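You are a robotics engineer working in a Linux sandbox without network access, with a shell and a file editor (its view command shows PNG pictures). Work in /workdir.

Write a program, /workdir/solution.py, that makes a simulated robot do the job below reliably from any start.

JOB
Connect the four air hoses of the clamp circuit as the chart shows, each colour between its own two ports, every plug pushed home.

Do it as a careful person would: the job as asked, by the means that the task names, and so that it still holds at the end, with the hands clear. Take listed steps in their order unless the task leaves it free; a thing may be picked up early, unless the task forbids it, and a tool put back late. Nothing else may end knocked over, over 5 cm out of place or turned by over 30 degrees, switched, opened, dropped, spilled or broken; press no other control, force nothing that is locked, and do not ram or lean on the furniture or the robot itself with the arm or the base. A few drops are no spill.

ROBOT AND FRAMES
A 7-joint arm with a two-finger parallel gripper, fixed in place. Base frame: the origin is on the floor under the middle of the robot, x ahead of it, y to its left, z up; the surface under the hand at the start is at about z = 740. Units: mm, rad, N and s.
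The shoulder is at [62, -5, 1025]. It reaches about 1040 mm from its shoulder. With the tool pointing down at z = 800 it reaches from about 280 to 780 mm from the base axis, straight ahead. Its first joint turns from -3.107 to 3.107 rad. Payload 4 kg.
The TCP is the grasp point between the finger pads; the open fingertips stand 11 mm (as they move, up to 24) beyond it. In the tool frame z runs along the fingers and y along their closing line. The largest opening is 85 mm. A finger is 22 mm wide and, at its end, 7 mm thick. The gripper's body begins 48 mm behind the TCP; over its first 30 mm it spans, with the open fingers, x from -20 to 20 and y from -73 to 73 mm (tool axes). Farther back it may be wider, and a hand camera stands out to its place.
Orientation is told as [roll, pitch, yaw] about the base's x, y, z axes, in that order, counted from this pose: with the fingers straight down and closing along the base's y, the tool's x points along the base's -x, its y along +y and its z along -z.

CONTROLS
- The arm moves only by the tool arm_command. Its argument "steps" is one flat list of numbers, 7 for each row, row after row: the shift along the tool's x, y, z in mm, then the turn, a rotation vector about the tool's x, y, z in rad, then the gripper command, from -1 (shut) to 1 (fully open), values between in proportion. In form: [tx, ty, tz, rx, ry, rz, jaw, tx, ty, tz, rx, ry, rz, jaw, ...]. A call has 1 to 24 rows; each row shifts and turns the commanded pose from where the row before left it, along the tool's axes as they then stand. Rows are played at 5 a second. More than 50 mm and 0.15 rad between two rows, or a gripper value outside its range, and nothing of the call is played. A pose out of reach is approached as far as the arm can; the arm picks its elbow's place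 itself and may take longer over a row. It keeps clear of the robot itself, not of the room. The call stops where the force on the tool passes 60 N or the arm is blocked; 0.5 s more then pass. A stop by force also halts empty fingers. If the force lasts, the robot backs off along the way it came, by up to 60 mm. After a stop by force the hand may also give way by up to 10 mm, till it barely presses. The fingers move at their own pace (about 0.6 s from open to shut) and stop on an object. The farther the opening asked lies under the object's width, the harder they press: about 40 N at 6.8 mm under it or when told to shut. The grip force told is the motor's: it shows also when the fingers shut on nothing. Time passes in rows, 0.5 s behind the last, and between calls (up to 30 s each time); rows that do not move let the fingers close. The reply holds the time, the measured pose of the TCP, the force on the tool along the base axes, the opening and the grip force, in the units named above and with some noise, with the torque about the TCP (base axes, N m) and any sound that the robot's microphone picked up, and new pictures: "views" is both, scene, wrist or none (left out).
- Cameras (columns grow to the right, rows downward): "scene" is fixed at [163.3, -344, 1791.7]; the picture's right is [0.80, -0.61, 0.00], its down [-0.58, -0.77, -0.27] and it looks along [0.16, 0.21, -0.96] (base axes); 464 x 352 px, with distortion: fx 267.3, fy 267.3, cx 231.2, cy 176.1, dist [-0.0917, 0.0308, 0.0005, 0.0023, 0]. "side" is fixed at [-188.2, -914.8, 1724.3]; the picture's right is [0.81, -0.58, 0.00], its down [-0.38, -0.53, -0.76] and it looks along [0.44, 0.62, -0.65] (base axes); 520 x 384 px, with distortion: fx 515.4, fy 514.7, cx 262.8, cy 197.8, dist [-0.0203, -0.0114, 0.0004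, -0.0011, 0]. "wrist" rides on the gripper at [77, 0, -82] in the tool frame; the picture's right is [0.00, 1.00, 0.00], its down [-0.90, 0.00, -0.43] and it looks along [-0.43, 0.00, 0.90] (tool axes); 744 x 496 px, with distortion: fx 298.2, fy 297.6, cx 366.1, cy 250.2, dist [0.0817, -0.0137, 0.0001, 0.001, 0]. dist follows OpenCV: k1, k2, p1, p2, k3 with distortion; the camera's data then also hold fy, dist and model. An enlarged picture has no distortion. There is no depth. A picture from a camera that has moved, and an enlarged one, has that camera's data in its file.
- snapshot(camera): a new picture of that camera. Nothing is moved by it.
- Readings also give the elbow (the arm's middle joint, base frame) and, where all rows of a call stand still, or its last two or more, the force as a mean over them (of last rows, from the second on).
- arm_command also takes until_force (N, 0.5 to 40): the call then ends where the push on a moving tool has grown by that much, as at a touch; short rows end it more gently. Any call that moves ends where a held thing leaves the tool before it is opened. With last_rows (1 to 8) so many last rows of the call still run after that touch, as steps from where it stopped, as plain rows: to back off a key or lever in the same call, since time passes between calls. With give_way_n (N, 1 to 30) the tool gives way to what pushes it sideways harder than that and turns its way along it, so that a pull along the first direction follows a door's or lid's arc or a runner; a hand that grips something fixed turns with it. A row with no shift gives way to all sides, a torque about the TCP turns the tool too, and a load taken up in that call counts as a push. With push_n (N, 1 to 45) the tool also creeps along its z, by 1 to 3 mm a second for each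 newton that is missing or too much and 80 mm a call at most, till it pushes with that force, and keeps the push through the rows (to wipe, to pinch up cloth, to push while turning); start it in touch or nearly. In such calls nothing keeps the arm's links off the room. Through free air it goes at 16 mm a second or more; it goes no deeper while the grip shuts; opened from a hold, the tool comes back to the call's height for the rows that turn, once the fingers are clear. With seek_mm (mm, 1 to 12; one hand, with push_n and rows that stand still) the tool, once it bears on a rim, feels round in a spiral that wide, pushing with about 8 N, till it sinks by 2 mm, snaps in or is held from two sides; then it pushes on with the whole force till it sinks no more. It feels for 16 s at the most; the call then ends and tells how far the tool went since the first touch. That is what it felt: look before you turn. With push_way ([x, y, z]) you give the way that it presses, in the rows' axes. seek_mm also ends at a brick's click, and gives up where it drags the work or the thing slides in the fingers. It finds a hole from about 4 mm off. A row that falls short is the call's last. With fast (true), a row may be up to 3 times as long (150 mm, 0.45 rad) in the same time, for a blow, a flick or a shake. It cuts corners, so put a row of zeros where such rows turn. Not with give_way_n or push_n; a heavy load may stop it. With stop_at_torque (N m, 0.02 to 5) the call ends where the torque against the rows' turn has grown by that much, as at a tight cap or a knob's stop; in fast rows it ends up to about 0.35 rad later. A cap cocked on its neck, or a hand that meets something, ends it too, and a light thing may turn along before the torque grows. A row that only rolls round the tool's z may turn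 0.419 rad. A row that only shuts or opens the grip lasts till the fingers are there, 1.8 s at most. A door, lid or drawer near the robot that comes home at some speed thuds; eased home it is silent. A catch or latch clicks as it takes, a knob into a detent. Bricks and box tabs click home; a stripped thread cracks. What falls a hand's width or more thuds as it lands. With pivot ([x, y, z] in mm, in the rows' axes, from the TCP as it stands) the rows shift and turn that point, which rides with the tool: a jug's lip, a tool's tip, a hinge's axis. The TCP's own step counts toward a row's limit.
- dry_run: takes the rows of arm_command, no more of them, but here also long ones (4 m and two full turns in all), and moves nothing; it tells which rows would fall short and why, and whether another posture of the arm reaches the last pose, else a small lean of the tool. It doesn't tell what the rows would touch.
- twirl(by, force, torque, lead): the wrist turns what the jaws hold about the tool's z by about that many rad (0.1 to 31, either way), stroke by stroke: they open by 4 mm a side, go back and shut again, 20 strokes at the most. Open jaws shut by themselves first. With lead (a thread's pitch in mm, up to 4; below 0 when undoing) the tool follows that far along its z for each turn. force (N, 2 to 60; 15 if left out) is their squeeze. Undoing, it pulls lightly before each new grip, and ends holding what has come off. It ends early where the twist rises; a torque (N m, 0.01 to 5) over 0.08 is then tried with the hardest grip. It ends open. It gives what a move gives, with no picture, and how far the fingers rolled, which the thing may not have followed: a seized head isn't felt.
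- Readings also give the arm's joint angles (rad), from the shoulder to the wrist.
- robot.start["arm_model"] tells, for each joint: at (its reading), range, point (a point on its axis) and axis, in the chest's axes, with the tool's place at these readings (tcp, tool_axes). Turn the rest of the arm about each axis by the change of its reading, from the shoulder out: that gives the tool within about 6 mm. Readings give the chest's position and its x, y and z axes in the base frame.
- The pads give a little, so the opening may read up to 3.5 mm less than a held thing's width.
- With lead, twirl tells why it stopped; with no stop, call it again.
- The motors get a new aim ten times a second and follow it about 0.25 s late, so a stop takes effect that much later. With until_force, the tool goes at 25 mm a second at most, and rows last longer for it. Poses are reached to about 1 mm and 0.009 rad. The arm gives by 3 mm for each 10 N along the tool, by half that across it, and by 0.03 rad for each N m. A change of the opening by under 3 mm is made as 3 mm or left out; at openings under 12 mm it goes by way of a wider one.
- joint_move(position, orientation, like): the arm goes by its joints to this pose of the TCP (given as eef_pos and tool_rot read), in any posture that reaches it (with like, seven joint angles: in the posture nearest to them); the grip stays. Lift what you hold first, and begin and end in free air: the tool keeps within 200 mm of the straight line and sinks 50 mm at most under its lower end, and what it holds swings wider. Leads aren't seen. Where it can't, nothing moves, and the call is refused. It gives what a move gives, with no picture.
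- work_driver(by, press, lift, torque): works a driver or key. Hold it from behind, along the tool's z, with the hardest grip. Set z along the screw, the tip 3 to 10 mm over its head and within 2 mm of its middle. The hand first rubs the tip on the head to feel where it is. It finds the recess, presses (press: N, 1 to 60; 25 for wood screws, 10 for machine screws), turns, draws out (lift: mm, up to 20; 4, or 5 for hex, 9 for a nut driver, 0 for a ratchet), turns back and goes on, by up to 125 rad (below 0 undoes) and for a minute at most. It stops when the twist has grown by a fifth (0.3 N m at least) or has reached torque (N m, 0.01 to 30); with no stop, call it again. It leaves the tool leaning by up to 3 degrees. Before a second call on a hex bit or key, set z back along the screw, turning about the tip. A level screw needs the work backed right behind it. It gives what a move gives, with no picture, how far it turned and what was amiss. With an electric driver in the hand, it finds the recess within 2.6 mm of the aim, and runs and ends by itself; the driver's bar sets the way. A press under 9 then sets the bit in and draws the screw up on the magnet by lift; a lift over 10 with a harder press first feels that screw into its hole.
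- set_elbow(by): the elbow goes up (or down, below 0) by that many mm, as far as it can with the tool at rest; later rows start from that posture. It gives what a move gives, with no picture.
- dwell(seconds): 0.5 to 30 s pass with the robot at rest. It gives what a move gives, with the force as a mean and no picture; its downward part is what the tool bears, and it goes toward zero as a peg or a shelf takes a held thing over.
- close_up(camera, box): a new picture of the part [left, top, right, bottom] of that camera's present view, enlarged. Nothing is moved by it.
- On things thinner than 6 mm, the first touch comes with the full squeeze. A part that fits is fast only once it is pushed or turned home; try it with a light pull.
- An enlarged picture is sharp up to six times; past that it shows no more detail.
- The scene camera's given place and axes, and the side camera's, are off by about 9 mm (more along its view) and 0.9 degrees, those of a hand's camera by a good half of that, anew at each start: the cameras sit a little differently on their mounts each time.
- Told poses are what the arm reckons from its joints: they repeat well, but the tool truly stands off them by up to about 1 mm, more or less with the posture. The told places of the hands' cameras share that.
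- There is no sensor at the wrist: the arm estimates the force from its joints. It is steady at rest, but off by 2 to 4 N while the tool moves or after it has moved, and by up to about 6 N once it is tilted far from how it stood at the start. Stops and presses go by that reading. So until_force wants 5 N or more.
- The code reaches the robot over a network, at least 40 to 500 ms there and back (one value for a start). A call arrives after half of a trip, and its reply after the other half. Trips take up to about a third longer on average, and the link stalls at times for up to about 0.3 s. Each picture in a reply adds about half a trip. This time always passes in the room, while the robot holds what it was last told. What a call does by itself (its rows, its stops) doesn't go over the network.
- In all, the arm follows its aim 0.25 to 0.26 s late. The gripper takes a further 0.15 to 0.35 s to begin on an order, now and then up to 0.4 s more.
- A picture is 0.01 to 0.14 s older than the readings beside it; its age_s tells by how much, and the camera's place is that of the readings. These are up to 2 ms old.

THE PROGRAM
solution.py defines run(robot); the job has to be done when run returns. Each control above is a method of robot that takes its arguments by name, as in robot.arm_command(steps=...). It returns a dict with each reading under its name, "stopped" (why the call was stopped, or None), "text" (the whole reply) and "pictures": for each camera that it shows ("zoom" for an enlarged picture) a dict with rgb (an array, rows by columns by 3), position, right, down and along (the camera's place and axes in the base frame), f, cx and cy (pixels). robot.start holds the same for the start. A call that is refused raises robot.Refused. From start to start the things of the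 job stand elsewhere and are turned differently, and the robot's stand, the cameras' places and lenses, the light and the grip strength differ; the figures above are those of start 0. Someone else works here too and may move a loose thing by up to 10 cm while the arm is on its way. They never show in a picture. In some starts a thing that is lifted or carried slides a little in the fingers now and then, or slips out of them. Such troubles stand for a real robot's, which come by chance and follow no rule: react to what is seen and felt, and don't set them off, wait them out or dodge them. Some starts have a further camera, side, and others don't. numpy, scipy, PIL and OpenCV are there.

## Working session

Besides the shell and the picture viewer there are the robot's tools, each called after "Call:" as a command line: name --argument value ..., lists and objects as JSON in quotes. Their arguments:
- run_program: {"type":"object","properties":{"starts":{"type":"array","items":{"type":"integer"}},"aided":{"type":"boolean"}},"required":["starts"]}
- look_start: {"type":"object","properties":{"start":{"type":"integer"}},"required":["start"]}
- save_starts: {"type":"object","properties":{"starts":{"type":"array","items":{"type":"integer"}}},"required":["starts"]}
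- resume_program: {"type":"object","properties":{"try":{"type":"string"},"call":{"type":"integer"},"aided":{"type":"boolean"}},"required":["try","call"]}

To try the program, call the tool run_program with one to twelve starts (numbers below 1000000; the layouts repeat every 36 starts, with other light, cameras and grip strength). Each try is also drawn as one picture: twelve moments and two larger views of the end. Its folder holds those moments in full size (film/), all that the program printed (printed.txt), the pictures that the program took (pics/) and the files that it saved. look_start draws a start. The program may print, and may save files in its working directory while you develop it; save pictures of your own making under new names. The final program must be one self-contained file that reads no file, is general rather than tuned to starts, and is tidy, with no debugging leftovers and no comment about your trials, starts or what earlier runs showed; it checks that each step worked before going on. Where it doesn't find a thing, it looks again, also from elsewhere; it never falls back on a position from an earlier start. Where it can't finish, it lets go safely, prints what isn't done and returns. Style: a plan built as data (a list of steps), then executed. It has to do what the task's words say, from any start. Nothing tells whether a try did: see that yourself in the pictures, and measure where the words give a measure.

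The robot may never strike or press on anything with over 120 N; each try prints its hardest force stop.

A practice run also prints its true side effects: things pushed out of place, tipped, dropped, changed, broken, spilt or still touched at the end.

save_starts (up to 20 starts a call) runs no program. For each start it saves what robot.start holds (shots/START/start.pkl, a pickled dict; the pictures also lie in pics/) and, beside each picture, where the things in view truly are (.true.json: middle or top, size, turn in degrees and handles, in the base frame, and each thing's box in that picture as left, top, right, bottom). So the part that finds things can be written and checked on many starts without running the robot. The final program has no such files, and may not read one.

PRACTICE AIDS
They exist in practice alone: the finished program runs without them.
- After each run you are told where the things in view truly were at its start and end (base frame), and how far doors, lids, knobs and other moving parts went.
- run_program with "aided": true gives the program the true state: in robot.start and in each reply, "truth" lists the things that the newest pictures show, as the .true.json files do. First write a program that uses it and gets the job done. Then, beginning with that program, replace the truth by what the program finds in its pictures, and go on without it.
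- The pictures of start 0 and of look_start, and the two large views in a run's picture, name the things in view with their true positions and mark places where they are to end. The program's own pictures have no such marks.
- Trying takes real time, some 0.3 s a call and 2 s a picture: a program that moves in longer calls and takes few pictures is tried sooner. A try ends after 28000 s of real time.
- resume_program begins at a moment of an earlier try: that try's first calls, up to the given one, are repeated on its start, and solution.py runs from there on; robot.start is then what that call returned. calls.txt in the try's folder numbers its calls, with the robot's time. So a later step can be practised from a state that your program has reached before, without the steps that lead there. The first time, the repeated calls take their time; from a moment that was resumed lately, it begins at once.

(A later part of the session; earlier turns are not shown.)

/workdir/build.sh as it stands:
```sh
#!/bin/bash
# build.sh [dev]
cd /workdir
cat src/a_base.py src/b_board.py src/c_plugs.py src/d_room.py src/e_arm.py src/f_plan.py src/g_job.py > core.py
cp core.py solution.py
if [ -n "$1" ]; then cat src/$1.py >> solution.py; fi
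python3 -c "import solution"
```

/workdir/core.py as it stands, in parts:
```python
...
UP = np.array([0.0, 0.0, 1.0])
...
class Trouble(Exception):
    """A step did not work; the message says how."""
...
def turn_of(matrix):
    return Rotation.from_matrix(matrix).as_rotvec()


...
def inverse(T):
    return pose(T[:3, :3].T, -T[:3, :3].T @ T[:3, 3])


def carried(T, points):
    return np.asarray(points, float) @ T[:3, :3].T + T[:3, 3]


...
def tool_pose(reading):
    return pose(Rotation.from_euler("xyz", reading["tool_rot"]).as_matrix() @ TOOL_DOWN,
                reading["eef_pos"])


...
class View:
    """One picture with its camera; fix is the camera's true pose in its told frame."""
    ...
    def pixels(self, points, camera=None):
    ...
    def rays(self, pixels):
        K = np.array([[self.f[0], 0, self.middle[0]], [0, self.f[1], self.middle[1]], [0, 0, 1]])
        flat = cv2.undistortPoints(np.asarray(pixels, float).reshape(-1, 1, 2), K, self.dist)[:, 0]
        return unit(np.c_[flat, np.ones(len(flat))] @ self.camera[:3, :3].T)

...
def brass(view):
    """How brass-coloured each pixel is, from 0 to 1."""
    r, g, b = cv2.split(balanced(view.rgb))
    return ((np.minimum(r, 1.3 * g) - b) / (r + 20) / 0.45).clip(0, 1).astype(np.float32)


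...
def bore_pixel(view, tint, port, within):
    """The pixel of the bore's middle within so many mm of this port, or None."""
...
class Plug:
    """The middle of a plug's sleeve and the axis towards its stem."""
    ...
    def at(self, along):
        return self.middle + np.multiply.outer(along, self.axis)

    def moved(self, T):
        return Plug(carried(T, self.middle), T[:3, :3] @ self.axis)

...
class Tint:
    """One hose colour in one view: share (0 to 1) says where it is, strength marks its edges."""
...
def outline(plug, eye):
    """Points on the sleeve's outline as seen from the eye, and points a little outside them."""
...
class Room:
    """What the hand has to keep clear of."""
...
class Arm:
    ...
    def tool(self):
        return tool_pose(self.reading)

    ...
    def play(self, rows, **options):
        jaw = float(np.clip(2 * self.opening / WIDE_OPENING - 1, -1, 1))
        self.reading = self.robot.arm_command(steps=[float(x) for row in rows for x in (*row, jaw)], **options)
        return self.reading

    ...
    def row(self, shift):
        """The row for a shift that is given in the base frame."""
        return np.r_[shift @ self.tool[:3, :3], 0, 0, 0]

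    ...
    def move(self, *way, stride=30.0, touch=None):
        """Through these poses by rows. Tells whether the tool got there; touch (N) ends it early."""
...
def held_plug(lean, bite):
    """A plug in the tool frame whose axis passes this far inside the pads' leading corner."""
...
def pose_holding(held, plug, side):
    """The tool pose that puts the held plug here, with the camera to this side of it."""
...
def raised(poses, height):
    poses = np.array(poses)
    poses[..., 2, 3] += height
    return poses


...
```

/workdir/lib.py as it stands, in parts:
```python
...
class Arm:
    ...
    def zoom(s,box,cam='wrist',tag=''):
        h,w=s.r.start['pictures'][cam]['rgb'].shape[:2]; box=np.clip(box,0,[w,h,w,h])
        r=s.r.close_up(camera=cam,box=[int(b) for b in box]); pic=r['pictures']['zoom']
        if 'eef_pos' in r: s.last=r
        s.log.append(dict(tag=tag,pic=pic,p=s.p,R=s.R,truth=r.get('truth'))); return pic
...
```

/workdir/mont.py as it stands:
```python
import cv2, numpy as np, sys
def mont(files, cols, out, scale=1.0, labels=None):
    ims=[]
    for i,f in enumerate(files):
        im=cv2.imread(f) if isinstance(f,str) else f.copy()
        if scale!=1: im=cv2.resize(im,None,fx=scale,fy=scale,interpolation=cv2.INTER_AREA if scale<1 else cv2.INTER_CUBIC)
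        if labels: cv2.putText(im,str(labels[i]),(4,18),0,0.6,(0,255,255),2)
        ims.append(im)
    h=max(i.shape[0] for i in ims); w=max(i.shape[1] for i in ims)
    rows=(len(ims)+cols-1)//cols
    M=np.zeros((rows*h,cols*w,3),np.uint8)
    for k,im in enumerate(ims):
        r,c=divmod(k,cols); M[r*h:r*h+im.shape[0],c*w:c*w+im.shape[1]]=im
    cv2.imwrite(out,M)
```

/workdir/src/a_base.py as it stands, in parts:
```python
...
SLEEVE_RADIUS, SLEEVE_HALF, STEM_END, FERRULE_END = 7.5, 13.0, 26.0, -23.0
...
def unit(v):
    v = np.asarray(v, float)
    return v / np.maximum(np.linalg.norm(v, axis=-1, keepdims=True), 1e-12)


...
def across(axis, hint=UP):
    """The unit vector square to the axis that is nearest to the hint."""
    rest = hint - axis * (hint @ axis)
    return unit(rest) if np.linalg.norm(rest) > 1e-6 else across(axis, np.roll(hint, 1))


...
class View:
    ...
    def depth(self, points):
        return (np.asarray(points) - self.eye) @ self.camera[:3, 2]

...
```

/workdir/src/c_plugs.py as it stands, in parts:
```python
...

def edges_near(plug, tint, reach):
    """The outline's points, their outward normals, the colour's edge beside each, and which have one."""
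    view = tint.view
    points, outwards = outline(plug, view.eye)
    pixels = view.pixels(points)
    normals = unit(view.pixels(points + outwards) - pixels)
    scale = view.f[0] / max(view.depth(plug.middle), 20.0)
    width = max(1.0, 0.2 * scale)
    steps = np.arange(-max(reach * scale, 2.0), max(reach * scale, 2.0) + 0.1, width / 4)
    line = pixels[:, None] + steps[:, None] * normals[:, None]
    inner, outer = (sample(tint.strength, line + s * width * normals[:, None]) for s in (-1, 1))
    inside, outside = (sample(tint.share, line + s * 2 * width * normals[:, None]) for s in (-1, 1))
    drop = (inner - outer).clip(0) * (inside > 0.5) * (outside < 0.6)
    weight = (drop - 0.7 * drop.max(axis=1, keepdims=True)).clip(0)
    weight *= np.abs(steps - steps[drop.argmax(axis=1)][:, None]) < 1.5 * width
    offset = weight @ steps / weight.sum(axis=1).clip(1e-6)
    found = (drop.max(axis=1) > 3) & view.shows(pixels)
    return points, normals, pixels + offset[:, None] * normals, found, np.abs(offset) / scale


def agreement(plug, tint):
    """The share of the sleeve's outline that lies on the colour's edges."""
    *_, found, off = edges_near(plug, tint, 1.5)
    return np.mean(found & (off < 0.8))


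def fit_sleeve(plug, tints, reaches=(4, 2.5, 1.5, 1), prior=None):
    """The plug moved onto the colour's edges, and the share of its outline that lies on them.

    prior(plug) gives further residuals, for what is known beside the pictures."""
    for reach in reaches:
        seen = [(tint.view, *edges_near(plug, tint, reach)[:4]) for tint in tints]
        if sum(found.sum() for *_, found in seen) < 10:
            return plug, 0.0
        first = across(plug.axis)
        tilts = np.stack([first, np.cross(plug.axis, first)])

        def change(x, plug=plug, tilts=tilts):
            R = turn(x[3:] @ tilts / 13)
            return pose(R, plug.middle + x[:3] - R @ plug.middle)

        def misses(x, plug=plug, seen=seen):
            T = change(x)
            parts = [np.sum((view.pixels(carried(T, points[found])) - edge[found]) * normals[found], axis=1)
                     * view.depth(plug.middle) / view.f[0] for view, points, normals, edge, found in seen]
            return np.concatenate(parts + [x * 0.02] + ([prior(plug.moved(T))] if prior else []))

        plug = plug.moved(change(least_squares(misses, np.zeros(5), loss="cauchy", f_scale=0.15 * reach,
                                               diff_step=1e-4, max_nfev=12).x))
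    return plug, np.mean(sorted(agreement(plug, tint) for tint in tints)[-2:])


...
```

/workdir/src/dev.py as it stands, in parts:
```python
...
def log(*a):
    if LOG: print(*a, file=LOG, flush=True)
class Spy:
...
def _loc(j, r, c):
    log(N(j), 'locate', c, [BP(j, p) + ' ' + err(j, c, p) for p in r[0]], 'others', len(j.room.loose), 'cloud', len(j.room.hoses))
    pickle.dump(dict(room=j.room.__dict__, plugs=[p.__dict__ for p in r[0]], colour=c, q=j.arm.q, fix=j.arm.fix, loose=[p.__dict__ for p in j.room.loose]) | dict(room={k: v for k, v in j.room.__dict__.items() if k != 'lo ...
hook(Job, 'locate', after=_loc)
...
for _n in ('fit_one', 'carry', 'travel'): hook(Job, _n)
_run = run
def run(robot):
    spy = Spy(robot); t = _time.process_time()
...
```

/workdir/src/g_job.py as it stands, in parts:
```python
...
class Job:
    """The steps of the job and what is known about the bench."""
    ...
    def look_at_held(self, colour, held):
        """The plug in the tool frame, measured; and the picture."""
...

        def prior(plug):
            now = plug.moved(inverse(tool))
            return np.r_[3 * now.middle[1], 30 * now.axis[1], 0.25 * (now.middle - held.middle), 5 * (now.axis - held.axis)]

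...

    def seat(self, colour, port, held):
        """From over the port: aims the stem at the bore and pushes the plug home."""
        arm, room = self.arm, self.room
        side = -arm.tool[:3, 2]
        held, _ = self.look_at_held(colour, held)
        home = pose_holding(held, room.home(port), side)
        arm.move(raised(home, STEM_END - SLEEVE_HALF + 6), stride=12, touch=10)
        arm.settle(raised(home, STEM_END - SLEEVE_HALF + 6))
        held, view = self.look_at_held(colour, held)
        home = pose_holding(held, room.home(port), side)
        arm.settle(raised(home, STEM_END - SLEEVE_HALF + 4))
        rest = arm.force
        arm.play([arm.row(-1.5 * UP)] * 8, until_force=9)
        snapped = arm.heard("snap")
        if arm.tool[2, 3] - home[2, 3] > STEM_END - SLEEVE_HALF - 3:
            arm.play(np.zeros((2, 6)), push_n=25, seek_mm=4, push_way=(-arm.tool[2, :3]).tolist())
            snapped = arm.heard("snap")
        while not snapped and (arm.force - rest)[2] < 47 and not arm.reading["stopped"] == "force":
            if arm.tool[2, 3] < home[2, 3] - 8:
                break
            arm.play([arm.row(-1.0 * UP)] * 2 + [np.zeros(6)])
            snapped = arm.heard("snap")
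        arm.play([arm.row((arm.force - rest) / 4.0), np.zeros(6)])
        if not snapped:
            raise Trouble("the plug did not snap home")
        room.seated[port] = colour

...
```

```bash
cd /workdir; cut -c1-230 runs/011_start1/log.txt | head -70
```

```text
   #1 joint_move {} stopped: None [] [366.2, -160.7, 1045.8] F [0.9, -0.2, -0.9] w 85.3
   #10 joint_move {} stopped: None [] [461.3, -351.5, 892.5] F [0.7, 2.0, -0.8] w 85.3
   #19 joint_move {} stopped: None [] [50.4, -458.7, 915.1] F [1.9, 0.5, -0.4] w 85.3
   #22 joint_move {} stopped: None [] [117.7, -542.0, 951.6] F [0.3, 1.0, -0.2] w 85.3
#23 locate yellow ['[-106.7 -351.1    7.5] h57 t0 err [-0.   0.3  0.6] tilt 90', '[ -36.7 -397.1    7.5] h57 t0 err [0.1 1.4 0.6] tilt 90'] others 0 cloud 87
#23 pick [-106.7 -351.1    7.5] h57 t0 lean 35 cost 0.22 roll 0.00 [-2.   1.3  0.   0.9 -0.7  1.6  2.4]
   #26 joint_move {} stopped: None [] [44.0, -555.3, 905.4] F [2.5, -0.1, -2.3] w 30.0
#31  picked w 14.8 F [3. 0. 2.]
#35 seat yellow OUT az 60 [-0.7  0.9  0.4  1.3  0.3  1.3  1.1]
   #36 close_up {} stopped: None [] None F None w None
#36  held [-9.1 -0.6 24.6] d [-3.5 -0.6  4.9] lean 35.2 err [-6.1 -0.5 -2.4] tilt 1
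   #37 arm_command {'until_force': 10} stopped: None [] [284.6, -491.6, 844.6] F [-0.8, 0.3, 1.1] w 14.8
   #38 arm_command {} stopped: None [] [284.6, -491.6, 845.5] F [-1.3, 1.0, 0.5] w 14.8
   #39 arm_command {} stopped: None [] [284.6, -491.6, 845.5] F [-1.4, 0.0, -0.5] w 14.8
   #40 close_up {} stopped: None [] None F None w None
#40  held [-8.9 -0.2 24.5] d [ 0.3  0.4 -0.1] lean 34.8 err [-5.7 -0.9 -2.1] tilt 4
   #41 arm_command {} stopped: None [] [284.2, -490.7, 842.8] F [-0.5, -0.2, 0.8] w 14.8
   #42 arm_command {} stopped: None [] [284.6, -491.6, 842.9] F [-1.0, 0.7, 0.1] w 14.8
   #43 arm_command {'until_force': 9} stopped: stopped in row 8: the force on the tool changed by as much as was asked; the commanded pose now lies on the row's line, as far along as the tool got [] [284.9, -491.5, 837.3] F [-2.1,
   #44 arm_command {'push_n': 25, 'seek_mm': 4} stopped: stopped in row 2: it sank and bears again, or is held from two sides; the commanded pose is now the measured one [] [292.2, -487.5, 823.4] F [0.1, 1.9, 3.2] w 14.8
   #45 arm_command {} stopped: None [] [292.2, -487.9, 823.4] F [-0.1, 2.0, 5.2] w 14.8
   #46 arm_command {} stopped: None [] [292.3, -488.0, 823.3] F [-0.3, 2.9, 8.6] w 14.8
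   #47 arm_command {} stopped: None [] [292.6, -487.8, 823.3] F [-0.5, 3.9, 11.9] w 14.8
   #48 arm_command {} stopped: None [] [292.7, -488.0, 823.2] F [-0.9, 4.9, 15.4] w 14.8
   #49 arm_command {} stopped: None [] [292.8, -488.2, 823.2] F [-1.2, 5.8, 19.0] w 14.8
   #50 arm_command {} stopped: None [] [293.0, -488.5, 823.1] F [-1.4, 7.0, 22.6] w 14.8
   #51 arm_command {} stopped: None [] [293.1, -488.6, 823.0] F [-1.0, 5.9, 25.4] w 14.8
   #52 arm_command {} stopped: None [] [293.2, -488.8, 822.9] F [-1.1, 6.4, 29.0] w 14.8
   #53 arm_command {} stopped: None [] [293.1, -489.3, 823.0] F [-0.3, 7.7, 32.3] w 14.8
   #54 arm_command {} stopped: None [] [293.3, -489.3, 822.7] F [-0.7, 9.0, 35.9] w 14.8
   #55 arm_command {} stopped: None [] [293.3, -489.3, 822.7] F [-0.9, 9.5, 37.8] w 14.8
   #56 arm_command {} stopped: None [] [293.4, -489.3, 822.7] F [-0.5, 8.5, 40.7] w 14.8
   #57 arm_command {} stopped: None [] [293.5, -489.3, 822.7] F [-0.8, 9.6, 44.0] w 14.8
   #58 arm_command {} stopped: None [] [293.8, -489.4, 821.7] F [-0.9, 10.3, 46.4] w 14.8
   #59 arm_command {} stopped: None [] [294.1, -489.3, 820.1] F [-1.0, 9.6, 46.8] w 14.8
   #60 arm_command {} stopped: None [] [294.2, -489.3, 818.2] F [0.1, 11.4, 47.9] w 14.8
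   #61 arm_command {} stopped: None [] [294.1, -489.2, 818.3] F [1.3, 1.3, 26.5] w 14.8
   #61 TROUBLE in seat the plug did not snap home
   #61 TROUBLE in fit_one the plug did not snap home
#70 locate yellow ['[-101.3 -308.3    7.5] h-106 t0 err [-0.7  0.9  0.6] tilt 90'] others 0 cloud 172
#70 pick [-101.3 -308.3    7.5] h-106 t0 lean 35 cost 0.16 roll 0.00 [-1.   1.   0.   1.7  1.3  1.  -2.7]
   #73 joint_move {} stopped: None [] [101.4, -520.5, 906.1] F [-0.2, 1.1, -0.4] w 30.4
#80  picked w 14.8 F [-0.6  0.6  0.8]
   #81 arm_command {} stopped: stopped in row 7: the held thing left the tool; the commanded pose is now the measured one [] [99.3, -521.8, 851.2] F [-0.9, 0.4, -1.2] w 0.0
   #81 TROUBLE in carry the carry was stopped
   #81 TROUBLE in fit_one the carry was stopped
   #86 joint_move {} stopped: None [] [27.3, -507.0, 952.2] F [1.2, 1.7, 0.1] w 30.0
#91 locate yellow ['[ -93.7 -321.6    7.5] h-95 t0 err [-0.6  0.8  0.6] tilt 90'] others 0 cloud 165
#91 pick [ -93.7 -321.6    7.5] h-95 t0 lean 35 cost 0.29 roll 0.00 [-0.7  1.1  0.5  1.9  1.3  0.6 -2.8]
   #93 joint_move {} stopped: None [] [96.1, -532.8, 905.4] F [1.1, 2.4, 0.7] w 30.0
#100  picked w 14.8 F [-0.3  0.1  1.8]
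#105 seat yellow OUT az -90 [-1.6  1.  -0.2  1.  -0.3  1.5 -0.9]
   #106 close_up {} stopped: None [] None F None w None
#106  held [-5.2 -0.7 19.8] d [ 0.4 -0.7  0.1] lean 42.5 err [-0.1 -1.1 -0.4] tilt 1
   #107 arm_command {'until_force': 10} stopped: None [] [250.1, -508.1, 841.7] F [0.1, -0.9, 1.3] w 14.8
   #108 arm_command {} stopped: None [] [251.6, -508.3, 840.8] F [1.2, -0.6, 0.0] w 14.8
   #109 arm_command {} stopped: None [] [250.8, -508.6, 841.9] F [0.4, -1.2, 0.8] w 14.8
   #110 close_up {} stopped: None [] None F None w None
#110  held [-5.4 -0.7 19.7] d [-0.2 -0.  -0.1] lean 39.4 err [ 0.5 -0.7  0.1] tilt 7
   #111 arm_command {} stopped: None [] [251.3, -507.4, 839.3] F [0.8, -1.0, 1.7] w 14.8
   #112 arm_command {} stopped: None [] [251.7, -508.2, 840.3] F [0.5, -0.6, -0.2] w 14.8
   #113 arm_command {'until_force': 9} stopped: stopped in row 7: the force on the tool changed by as much as was asked; the commanded pose now lies on the row's line, as far along as the tool got [] [251.6, -508.3, 835.8] F [0.1,
   #114 arm_command {'push_n': 25, 'seek_mm': 4} stopped: stopped in row 2: it sank and bears again, or is held from two sides; the commanded pose is now the measured one [] [249.1, -511.2, 827.0] F [0.9, 0.4, 1.3] w 14.8
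   #115 arm_command {} stopped: None [] [249.1, -511.3, 827.0] F [0.2, 1.3, 5.0] w 14.8
   #116 arm_command {} stopped: None [] [249.0, -511.3, 827.0] F [-0.4, 2.2, 8.2] w 14.8
   #117 arm_command {} stopped: None [] [249.0, -511.4, 826.9] F [-1.0, 3.2, 11.5] w 14.8
   #118 arm_command {} stopped: None [] [249.0, -511.4, 826.9] F [-1.4, 4.1, 15.0] w 14.8
   #119 arm_command {} stopped: None [] [249.0, -511.4, 826.9] F [-1.8, 5.0, 18.6] w 14.8
   #120 arm_command {} stopped: None [] [249.0, -511.5, 826.9] F [-2.3, 6.0, 22.0] w 14.8
   #121 arm_command {} stopped: None [] [249.0, -511.5, 826.8] F [-2.8, 6.8, 25.3] w 14.8
```

View /workdir/runs/011_start1/film.png

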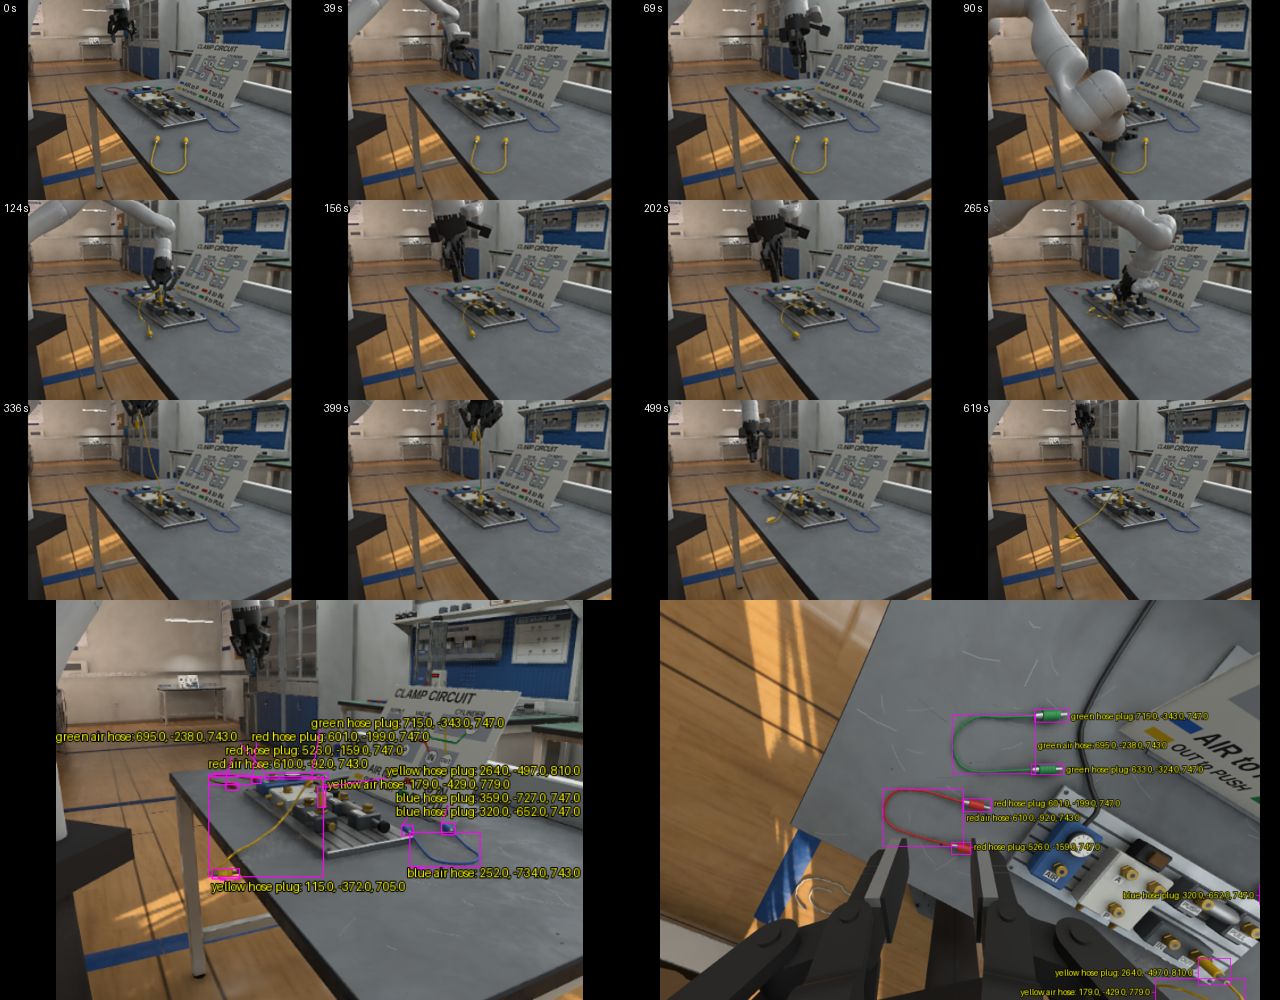

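```bash
cd /workdir; ls runs/011_start1/pics | grep png | tr '\n' ' '; sed -n 84,130p runs/011_start1/log.txt | cut -c1-200 | grep -v "stopped: None"; python3 -c "
from mont import mont
import glob
fs=sorted(glob.glob('runs/011_start1/pics/*zoom.png'))
mont(fs[:12],4,'v/a.png',0.55,[f[-12:-9] for f in fs])"
```

```text
000_scene.png 000_side.png 000_wrist.png 003_wrist.png 005_wrist.png 008_wrist.png 012_wrist.png 015_wrist.png 017_wrist.png 020_wrist.png 023_zoom.png 027_zoom.png 031_zoom.png 038_zoom.png 049_zoom.png 053_zoom.png 085_zoom.png 087_zoom.png 089_zoom.png 096_zoom.png 110_zoom.png 112_zoom.png 114_zoom.png 119_zoom.png 132_zoom.png 136_zoom.png 166_zoom.png 169_zoom.png 171_zoom.png 176_zoom.png 193_zoom.png 196_zoom.png 198_zoom.png 204_zoom.png 217_zoom.png 219_zoom.png 221_zoom.png 226_zoom.png 237_zoom.png 239_zoom.png 263_zoom.png 265_zoom.png 268_zoom.png 273_zoom.png 284_zoom.png 286_zoom.png 288_zoom.png 290_zoom.png 292_zoom.png 294_zoom.png 296_wrist.png 298_zoom.png 300_zoom.png 303_zoom.png 305_wrist.png 308_zoom.png 310_zoom.png 312_zoom.png 314_wrist.png 317_zoom.png 320_zoom.png 323_zoom.png 325_wrist.png 327_zoom.png 329_zoom.png 331_zoom.png 333_wrist.png    #133 TROUBLE in fit_one the plug did not snap home
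#142 locate yellow ['[-76.2 -50.3   7.5] h36 t0 err [0.1 1.2 0.6] tilt 90'] others 0 cloud 60
#142 pick [-76.2 -50.3   7.5] h36 t0 lean 45 cost 0.57 roll 0.00 [-2.2  1.2 -0.9  2.2 -0.2 -0.1  1.8]
#151  picked w 14.8 F [2.6 0.7 0. ]
   #156 TROUBLE in carry the carry was stopped
   #156 TROUBLE in fit_one the carry was stopped
#166 locate yellow ['[-165.  -222.8    7.5] h51 t0 err [-0.6  0.2  0.6] tilt 90', '[   0.6 -169.3   66.9] h-85 t-73 err [-1.4 -2.4 -8.4] tilt 4'] others 0 cloud 114
#166 pick [-165.  -222.8    7.5] h51 t0 lean 35 cost 1.07 roll 0.00 [-2.   1.1  0.   1.6 -0.8  1.2  2.8]
#176  picked w 14.8 F [ 0.4 -1.   1.6]
   #178 TROUBLE in carry the carry was stopped
   #178 TROUBLE in fit_one the carry was stopped
#187 locate yellow ['[-133.3 -305.2    7.5] h96 t0 err [ 0.1  0.5 -0.4] tilt 90', '[  -0.4 -166.7   74.1] h79 t-85 err [ 0.1  0.6 -1.3] tilt 4'] others 0 cloud 128
#187 pick [  -0.4 -166.7   74.1] h79 t-85 lean 35 cost 0.25 roll 0.00 [-0.9  0.8  0.   1.5  0.6  1.   1.1]
#196  picked w 15.5 F [-1.4  1.5  0.8]
#200 seat yellow OUT az 75 [-0.8  0.8  0.   1.4  0.6  1.1  1. ]
#201  held [-6.7 -0.4 24.1] d [-1.2 -0.4  4.4] lean 39.4 err [-3.7 -1.4 -1.9] tilt 1
#203  held [-7.  -0.4 24.4] d [-0.2 -0.   0.3] lean 39.5 err [-4.9 -1.6 -1.5] tilt 5
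   #206 arm_command {'until_force': 9} stopped: stopped in row 8: the force on the tool changed by as much as was asked; the commanded pose now lies on the row's line, as far along as the tool got [] 
   #207 arm_command {'push_n': 25, 'seek_mm': 4} stopped: stopped in row 2: it sank and bears again, or is held from two sides; the commanded pose is now the measured one [] [279.2, -487.2, 827.6] F [
#221  seated
```

View /workdir/v/a.png

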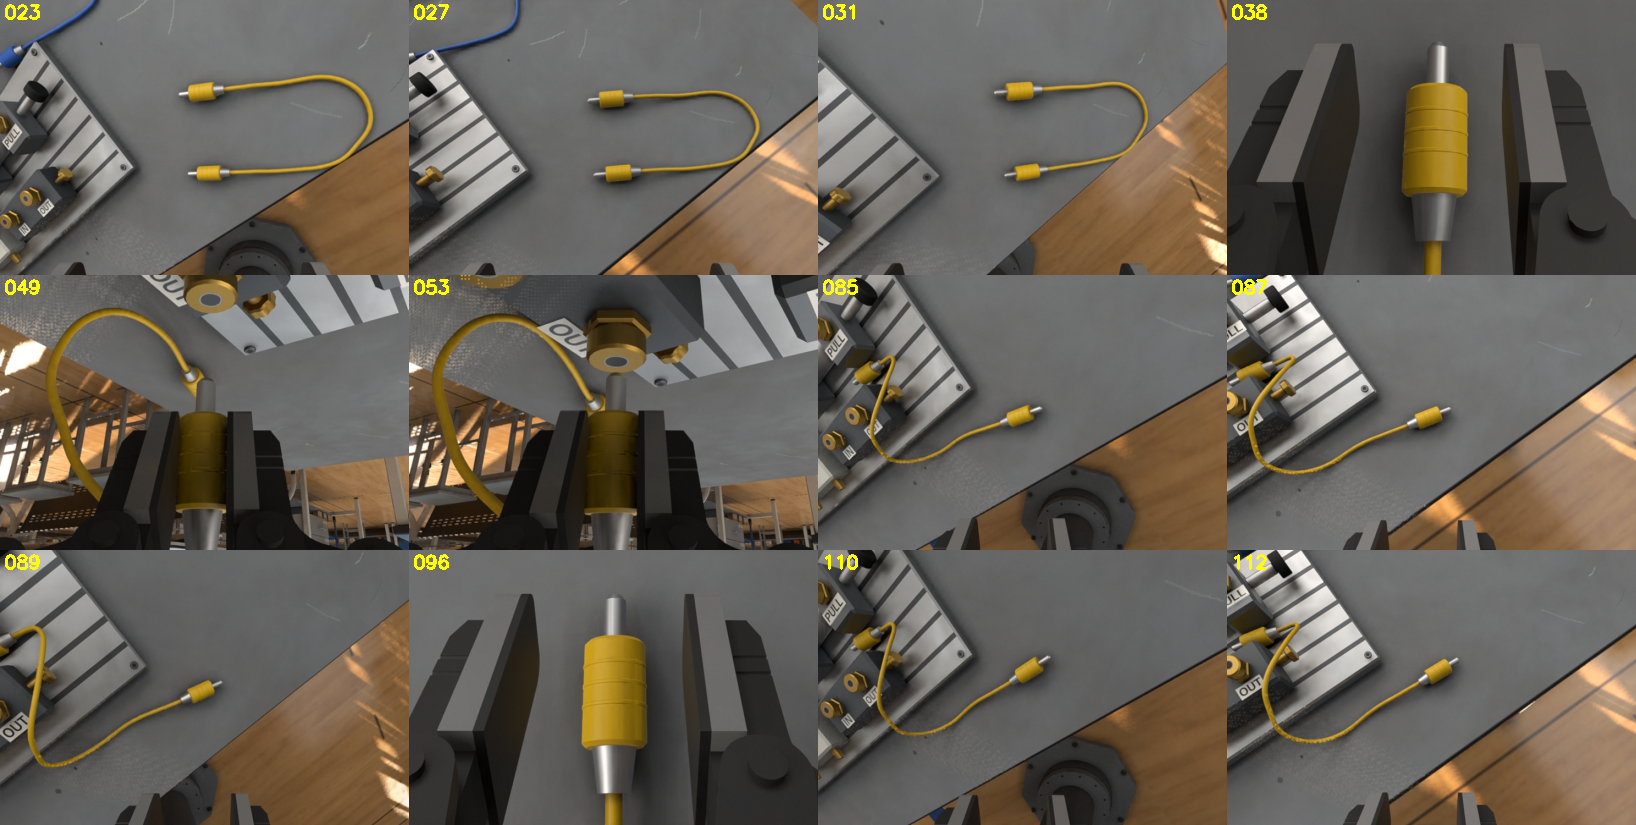

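```bash
cd /workdir; cat > dv.py <<'EOF'
import json,cv2,pickle,glob,numpy as np
from core import *
from mont import mont
np.set_printoptions(precision=2,suppress=True,linewidth=200)
def pic(f):
    j=json.load(open(f[:-4]+'.json')); j['rgb']=cv2.imread(f)[:,:,::-1]; return j
def loadloc(f):
    d=pickle.load(open(f,'rb')); r=Room.__new__(Room); r.__dict__.update(d['room']); mk=lambda p:Plug(p['middle'],p['axis'])
    r.loose=[mk(p) for p in d['loose']]; d['plugs']=[mk(p) for p in d['plugs']]; d['room']=r; return d
def draw(view,plug,im=None,col=(255,0,255)):
    im=np.ascontiguousarray(view.rgb[:,:,::-1].clip(0,255).astype(np.uint8)) if im is None else im
    for p in view.pixels(np.r_[outline(plug,view.eye)[0],plug.at(np.array([26.,-23]))]): cv2.circle(im,tuple(int(round(x)) for x in p),1,col,-1)
    return im
def mount_of(run):
    st=View(pic(run+'/pics/000_wrist.png')); return st
EOF
cat > t11.py <<'EOF'
from dv import *
run='runs/011_start1'; d=loadloc(run+'/loc023.pkl'); st=pickle.load(open('shots/1/start.pkl','rb'))
mount=inverse(tool_pose(st))@View(st['pictures']['wrist']).told
print(d['fix'][:3,3],turn_of(d['fix'][:3,:3]))
ims=[]
for n in (53,136):
    v=View(pic(f'{run}/pics/{n:03d}_zoom.png'),d['fix']); tool=v.told@inverse(mount); t=Tint(v,'yellow',d['room'].board)
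    h=held_plug(35,7).moved(tool)
    v.rgb=(v.rgb/255)**0.6*255
    ims+=[draw(v,h)[130:,230:520],cv2.cvtColor((t.share*255).astype(np.uint8),8)[130:,230:520],cv2.cvtColor((t.strength*3).clip(0,255).astype(np.uint8),8)[130:,230:520]]
mont(ims,3,'v/a.png',1.7)
EOF
python3 t11.py
```

```text
[8.2  0.1  9.42] [-0.  0. -0.]
```

View /workdir/v/a.png

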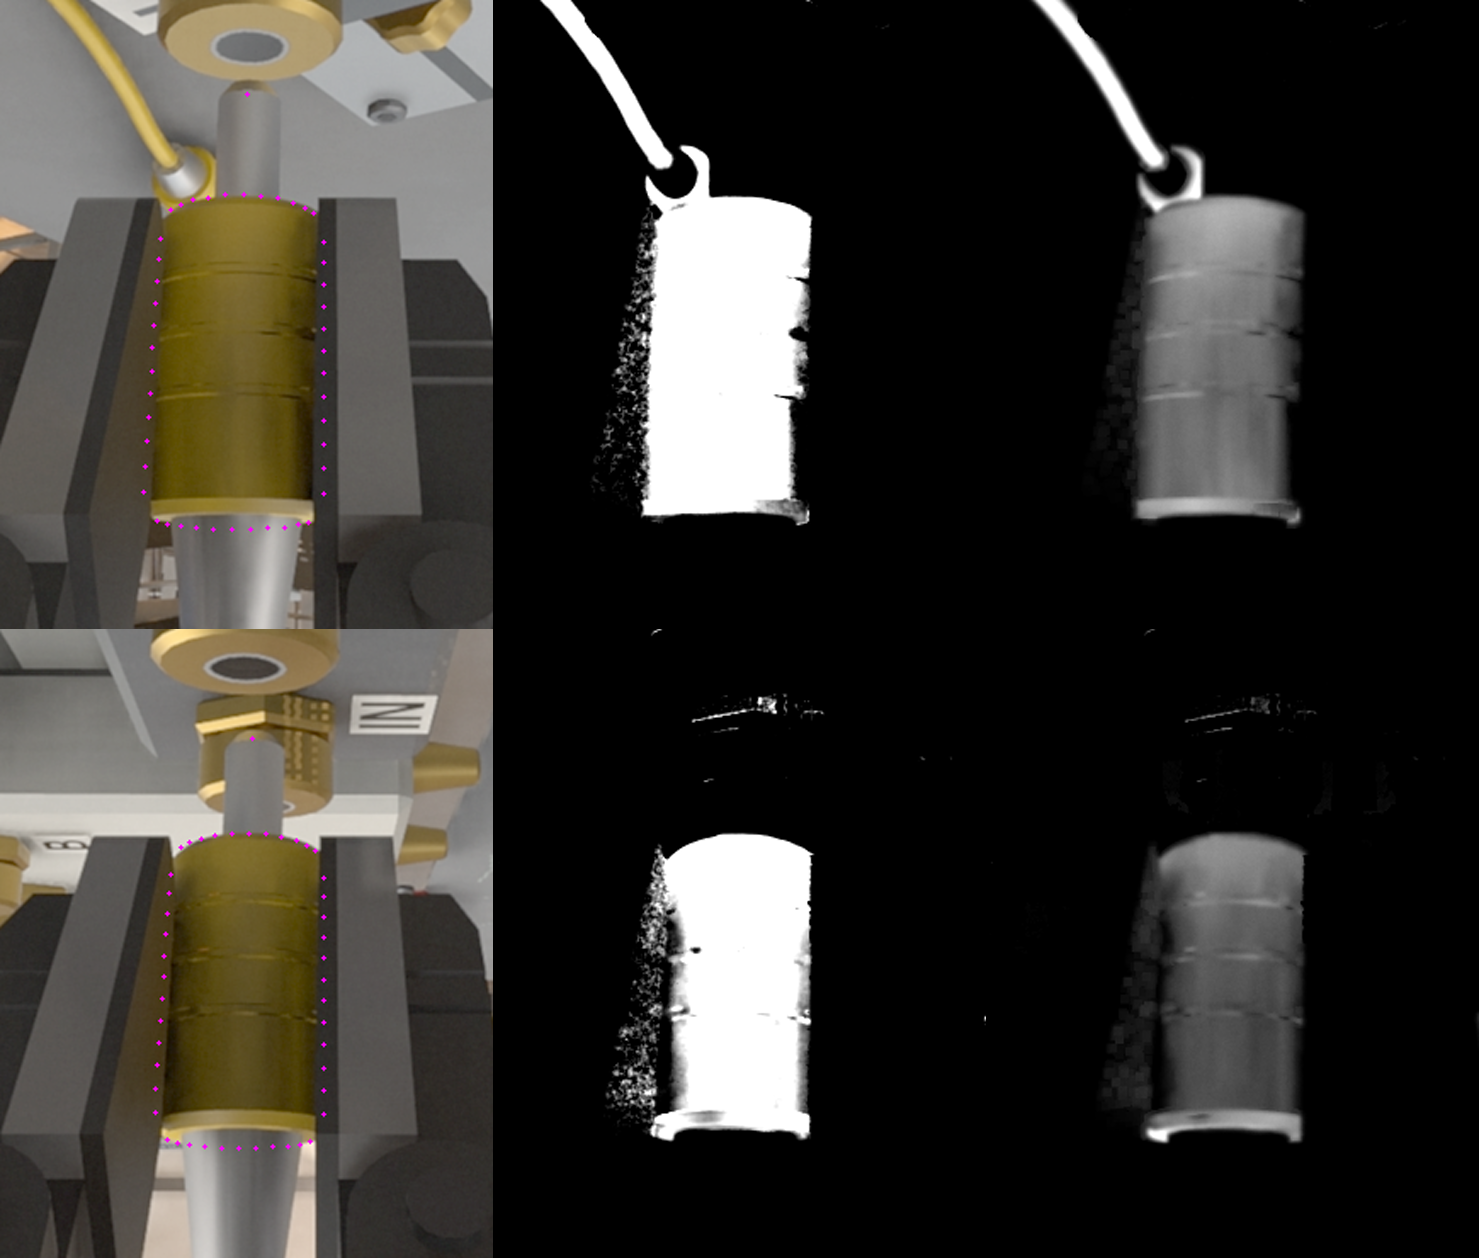

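```bash
cd /workdir; grep -E "#(12[5-9]|13[0-3]|20[6-9]|21[0-9]|22[0-2]|156|178) " runs/011_start1/log.txt | sed -E 's/arm_command//; s/stopped: None//; s/stopped: stopped in row//; s/; the commanded[^[]*//' | cut -c1-170; tail -12 runs/011_start1/log.txt | cut -c1-220; ls -l --time-style=full-iso runs/011_start1/solution.py runs/011_start1/pics/000_wrist.png runs/011_start1/film.png runs/011_start1/loc*.pkl| awk '{print $7,$9}'; ls -l --time-style=full-iso solution.py
```

```text
   #125  {}  [] [249.0, -511.5, 826.5] F [-4.6, 8.6, 36.8] w 14.8
   #126  {}  [] [249.0, -511.7, 826.1] F [-3.8, 9.4, 40.0] w 14.8
   #127  {}  [] [249.1, -511.7, 825.9] F [-5.2, 12.2, 43.5] w 14.8
   #128  {}  [] [248.5, -511.8, 818.6] F [-5.0, 6.9, 36.5] w 15.3
   #129  {}  [] [248.5, -511.8, 818.4] F [-4.6, 8.8, 36.7] w 15.3
   #130  {}  [] [248.5, -511.9, 818.3] F [-5.5, 8.3, 42.0] w 15.3
   #131  {}  [] [248.3, -511.7, 818.3] F [-6.6, 10.8, 44.8] w 16.0
   #132  {}  [] [248.3, -511.8, 818.2] F [-7.1, 11.4, 48.3] w 16.4
   #133  {}  [] [248.4, -511.6, 818.3] F [-0.1, -0.5, 26.3] w 16.8
   #133 TROUBLE in seat the plug did not snap home
   #133 TROUBLE in fit_one the plug did not snap home
   #156 TROUBLE in carry the carry was stopped
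   #156 TROUBLE in fit_one the carry was stopped
   #178 TROUBLE in carry the carry was stopped
   #178 TROUBLE in fit_one the carry was stopped
   #206  {'until_force': 9}  8: the force on the tool changed by as much as was asked[] [282.0, -486.1, 836.9] F [-0.2, 1.1, 1.8] w 15.3
   #207  {'push_n': 25, 'seek_mm': 4}  2: it sank and bears again, or is held from two sides[] [279.2, -487.2, 827.6] F [-0.9, 0.1, 0.6] w 15.3
   #208  {}  [] [279.3, -487.2, 827.6] F [-1.4, 1.3, 4.2] w 15.3
   #209  {}  [] [279.4, -487.2, 827.6] F [-1.7, 2.4, 7.7] w 15.3
   #210  {}  [] [279.4, -487.2, 827.5] F [-2.1, 3.4, 11.3] w 15.3
   #211  {}  [] [279.5, -487.2, 827.5] F [-2.3, 4.4, 14.7] w 15.3
   #212  {}  [] [279.5, -487.2, 827.4] F [-2.7, 5.3, 18.6] w 15.3
   #213  {}  [] [279.6, -487.2, 827.4] F [-4.1, 5.9, 21.7] w 15.3
   #214  {}  [] [279.6, -487.3, 827.3] F [-4.5, 6.8, 25.2] w 15.3
   #215  {}  [] [279.7, -487.4, 827.2] F [-4.6, 7.7, 28.7] w 15.3
   #216  {}  [] [279.8, -487.4, 827.1] F [-4.8, 8.7, 32.1] w 15.3
   #217  {}  [] [279.8, -487.5, 827.0] F [-4.9, 9.1, 33.9] w 15.3
   #218  {}  [] [279.9, -487.5, 826.9] F [-5.0, 10.0, 37.4] w 15.3
   #219  {}  [] [279.9, -487.6, 826.6] F [-4.9, 10.8, 40.8] w 15.3
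   #220  {}  ['heard: snap'] [279.4, -487.9, 821.9] F [-3.7, 7.0, 37.1] w 14.8
   #221  {}  [] [279.0, -487.8, 822.0] F [-0.7, 1.0, 20.6] w 14.8
#221  seated
#221  seated
#230 locate yellow ['[-118.9 -158.8    7.5] h31 t0 err [0.2 0.4 0.6] tilt 90'] others 0 cloud 95
#230 pick [-118.9 -158.8    7.5] h31 t0 lean 35 cost 2.22 roll 0.00 [-2.6  1.3 -0.9  2.1 -0.2  0.3  2.1]
   #233 joint_move {} stopped: None [] [171.3, -404.8, 906.1] F [2.9, 1.4, -0.2] w 29.5
#240  picked w 14.8 F [ 2.4 -5.3 14.5]
   #241 TROUBLE in carry the carry was stopped
   #241 TROUBLE in fit_one the carry was stopped
   #267 joint_move {} stopped: None [] [230.6, -453.9, 954.5] F [0.0, 0.2, -1.1] w 30.4
   #278 joint_move {} stopped: None [] [117.4, -458.7, 914.0] F [0.5, 1.4, 2.3] w 30.4
   #292 TROUBLE in locate no loose yellow plug was found
   #292 TROUBLE in fit_one no loose yellow plug was found
calls 294 cpu 30
00:00:00.000000000 runs/011_start1/film.png
10:45:31.870521281 runs/011_start1/loc023.pkl
10:47:28.989443691 runs/011_start1/loc070.pkl
10:48:05.094023875 runs/011_start1/loc091.pkl
10:50:06.915317568 runs/011_start1/loc142.pkl
10:51:30.600419465 runs/011_start1/loc166.pkl
10:52:30.191811358 runs/011_start1/loc187.pkl
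10:54:11.172515035 runs/011_start1/loc230.pkl
00:00:00.000000000 runs/011_start1/pics/000_wrist.png
10:44:34.527514766 runs/011_start1/solution.py
-rw-r--r-- 1 agent agent 70110 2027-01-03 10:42:50.615116272 +0000 solution.py
```

```bash
cd /workdir; cat >> src/c_plugs.py <<'EOF'
def end_arcs(plug, eye):
    """Points where the colour ends at the front and the back of a gripped sleeve, and their outward directions."""
    front = across(plug.axis, unit(eye - plug.middle))
    side = np.cross(plug.axis, front)

    def arc(along, radius, half):
        y = np.linspace(-half, half, 9)[:, None]
        return plug.at(along) + y * side + np.sqrt(radius ** 2 - y * y) * front

    from_behind = (eye - plug.middle) @ plug.axis < -SLEEVE_HALF
    back = arc(-SLEEVE_HALF, FERRULE_RADIUS if from_behind else SHOULDER_RADIUS, 3.0)
    return np.r_[arc(SLEEVE_HALF, SHOULDER_RADIUS, 4.5), back], np.repeat([plug.axis, -plug.axis], 9, axis=0)


EOF
python3 - <<'EOF'
p='/workdir/src/a_base.py'; s=open(p).read()
s=s.replace('''HUES =''','''SHOULDER_RADIUS, FERRULE_RADIUS = 6.7, 5.0
HUES =''')
open(p,'w').write(s)
p='/workdir/src/c_plugs.py'; s=open(p).read()
s=s.replace('''def edges_near(plug, tint, reach):''','''def edges_near(plug, tint, reach, shape=outline):''')
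s=s.replace('''    points, outwards = outline(plug, view.eye)
    pixels''','''    points, outwards = shape(plug, view.eye)
    pixels''')
s=s.replace('''def agreement(plug, tint):''','''def agreement(plug, tint, shape=outline):''').replace("edges_near(plug, tint, 1.5)","edges_near(plug, tint, 1.5, shape)")
s=s.replace('''reaches=(4, 2.5, 1.5, 1), prior=None):''','''reaches=(4, 2.5, 1.5, 1), prior=None, shape=outline):''')
s=s.replace('''*edges_near(plug, tint, reach)[:4])''','''*edges_near(plug, tint, reach, shape)[:4])''')
s=s.replace('''agreement(plug, tint) for tint in tints)''','''agreement(plug, tint, shape) for tint in tints)''')
s=s.replace("for *_, found in seen) < 10","for *_, found in seen) < 8")
a=s.index('def end_arcs'); arcs=s[a:]; s=s[:a]
s=s.replace('def edges_near(',arcs+'def edges_near(')
open(p,'w').write(s)
EOF
./build.sh dev
cat > t11.py <<'EOF'
from dv import *
run='runs/011_start1'; d=loadloc(run+'/loc023.pkl'); st=pickle.load(open('shots/1/start.pkl','rb'))
mount=inverse(tool_pose(st))@View(st['pictures']['wrist']).told
for n in (49,53,132,136,237,239):
    v=View(pic(f'{run}/pics/{n:03d}_zoom.png'),d['fix']); tool=v.told@inverse(mount); t=Tint(v,'yellow',d['room'].board)
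    h=held_plug(35,7).moved(tool)
    pts,nrm,edge,found,off=edges_near(h,t,3,end_arcs)
    o=np.sum((edge-v.pixels(pts))*nrm,axis=1)*v.depth(h.middle)/v.f[0]
    print(n,o[:9],o[9:],found.sum())
EOF
python3 t11.py; sed -n 20,48p runs/011_start1/calls.txt | tr '\n' ';'
```

```text
49 [-0.34 -0.33 -0.12 -0.25 -0.24 -0.25 -0.21 -0.21 -0.2 ] [0.36 0.37 0.38 0.38 0.37 0.37 0.37 0.35 0.28] 18
53 [ 0.53  0.   -0.15 -0.11 -0.12 -0.09 -0.06 -0.05  0.03] [0.34 0.4  0.41 0.42 0.4  0.4  0.4  0.35 0.34] 17
132 [-0.37 -0.41 -0.07 -0.03 -0.01  0.06  0.18  0.04  0.05] [-0.06 -0.04 -0.03 -0.01 -0.02 -0.04 -0.07 -0.1  -0.15] 18
136 [-0.4  -0.1  -0.03 -0.04 -0.02 -0.02  0.02 -0.06 -0.01] [-0.07 -0.03 -0.04 -0.04 -0.04 -0.06 -0.08 -0.06 -0.09] 18
237 [0.99 1.09 1.29 1.34 1.28 1.25 1.28 1.24 1.29] [-1.53 -1.52 -1.48 -1.47 -1.43 -1.44 -1.41 -1.38 -1.39] 18
239 [1.09 1.11 1.25 1.28 1.29 1.28 1.3  1.23 1.29] [-1.51 -1.48 -1.47 -1.47 -1.47 -1.46 -1.42 -1.37 -1.39] 18
20 63.6 s close_up;21 68.9 s arm_command;22 71.5 s joint_move;23 71.7 s close_up;24 78.1 s arm_command;25 81.4 s arm_command;26 84.1 s joint_move;27 86.0 s arm_command;28 86.2 s close_up;29 87.5 s arm_command;30 89.0 s arm_command;31 90.3 s arm_command;32 94.8 s arm_command;33 98.3 s arm_command;34 103.2 s arm_command;35 106.8 s arm_command;36 107.0 s close_up;37 109.0 s arm_command;38 110.2 s arm_command;39 111.2 s arm_command;40 111.5 s close_up;41 112.8 s arm_command;42 113.8 s arm_command;43 116.2 s arm_command;44 123.8 s arm_command;45 125.2 s arm_command;46 126.5 s arm_command;47 127.8 s arm_command;48 129.1 s arm_command;
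```

```bash
cd /workdir; cat >> src/c_plugs.py <<'EOF'
def measure_held(held, tool, tint):
    """The gripped plug in the tool frame from the ends of its sleeve, or None if they are not seen."""
    view = tint.view
    inward = np.cross([0, 1, 0], held.axis)
    spread = np.array([3.0, 1.0, 0.025])          # how far it may have slid along and across, and turned

    def slid(x):
        return Plug(held.middle + x[0] * held.axis + x[1] * inward, held.axis + x[2] * inward)

    x = np.zeros(3)
    for reach in (9, 2):
        _, normals, edges, found, _ = edges_near(slid(x).moved(tool), tint, reach, end_arcs)
        found = found.reshape(2, -1)
        if found.sum(axis=1).min() < 4:
            return None

        def misses(x):
            points = end_arcs(slid(x).moved(tool), view.eye)[0]
            off = np.sum((view.pixels(points) - edges) * normals, axis=1) * view.depth(points) / view.f[0]
            return np.r_[[np.median(arc[ok]) / 0.1 for arc, ok in zip(off.reshape(2, -1), found)], x / spread]

        fit = least_squares(misses, x, x_scale=spread)
        x = fit.x
    return slid(x) if np.abs(fit.fun[:2]).max() < 6 else None


EOF
python3 - <<'EOF'
p='/workdir/src/c_plugs.py'; s=open(p).read()
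s=s.replace('''def agreement(plug, tint, shape=outline):''','''def agreement(plug, tint):''').replace("edges_near(plug, tint, 1.5, shape)","edges_near(plug, tint, 1.5)")
s=s.replace('''reaches=(4, 2.5, 1.5, 1), prior=None, shape=outline):''','''reaches=(4, 2.5, 1.5, 1)):''')
s=s.replace('''*edges_near(plug, tint, reach, shape)[:4])''','''*edges_near(plug, tint, reach)[:4])''')
s=s.replace('''agreement(plug, tint, shape) for tint in tints)''','''agreement(plug, tint) for tint in tints)''')
s=s.replace('''lies on them.

    prior(plug) gives further residuals, for what is known beside the pictures."""''','''lies on them."""''')
s=s.replace(''' + ([prior(plug.moved(T))] if prior else []))''',''')''')
open(p,'w').write(s)
p='/workdir/src/g_job.py'; s=open(p).read()
old=s[s.index('        def prior(plug):'):s.index('    def seat(')]
s=s.replace(old,'''        held = measure_held(held, tool, tint)
        if held is None:
            raise Trouble("the plug is not seen between the fingers")
        return held, view

''')
open(p,'w').write(s)
p='/workdir/src/dev.py'; s=open(p).read()
s=s.replace('''_run = run
''','''def resumed(robot, run_dir, loc, start):
    """A Job as it stood at a locate of an earlier try."""
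    spy = Spy(robot); first = pickle.load(open(f'/workdir/shots/{start}/start.pkl', 'rb')); now = spy.start
    spy.start = first; job = Job(spy); spy.start = now
    d = pickle.load(open(f'/workdir/{run_dir}/loc{loc:03d}.pkl', 'rb'))
    job.room = Room.__new__(Room); job.room.__dict__.update(d['room']); job.room.loose = []
    job.arm.fix = d['fix']; job.hints = d.get('hints', {})
    job.arm.reading = now if now.get('eef_pos') else spy.dwell(seconds=0.5)
    w = job.arm.reading['grip_width']; job.arm.opening = 0 if w < 18 else w
    return job
_run = run
''')
s=s.replace("fix=j.arm.fix,","fix=j.arm.fix, hints=j.hints,")
open(p,'w').write(s)
EOF
cat > src/x1.py <<'EOF'
exec(open('/workdir/src/dev.py').read())
def run(robot):
    job=resumed(robot,'runs/011_start1',23,1); arm,room=job.arm,job.room
    held=held_plug(35,7); side=-arm.tool[:3,2]; d=unit(side*[1,1,0]); l=np.cross(UP,d)
    held,_=job.look_at_held('yellow',held)
    home=pose_holding(held,room.home('OUT'),side)
    arm.move(raised(home,19),stride=12)
    held,view=job.look_at_held('yellow',held_plug(35,7))
    px=bore_pixel(view,brass(view),room.ports['OUT'],4); port=room.ports['OUT']
    if px is not None:
        ray=view.rays([px])[0]; near=view.eye+ray*((port-view.eye)@ray); log('bore',near-port,(near-port)@d,(near-port)@l); port=near
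    def tip():
        t=carried(arm.tool,held.at(26))-port; return np.array([t@d,t@l,t[2]]).round(2)
    np.set_printoptions(precision=2)
    for a,b in [(0,0),(0,1),(0,-1),(0,1.8),(0,-1.8),(0,2.6),(1,0),(-1,0),(1.8,0),(-1.8,0),(2.6,0),(-2.6,0)]:
        goal=pose_holding(held,Plug(port+a*d+b*l+29*UP,-UP),side); tr=[]
        for k in range(3):
            arm.move(goal); tr.append(tip())
        f0=arm.force
        arm.play([arm.row(-1.5*UP)]*6,until_force=8)
        F=arm.force-f0
        log((a,b),*tr,'->',tip(),'F',np.array([F@d,F@l,F[2]]),'stop' if arm.reading['stopped'] else '')
        arm.play([arm.row((3-tip()[2])/3*UP)]*3)
    job.look_at_held('yellow',held_plug(35,7))
EOF
./build.sh x1
```

```text
(no output)
```

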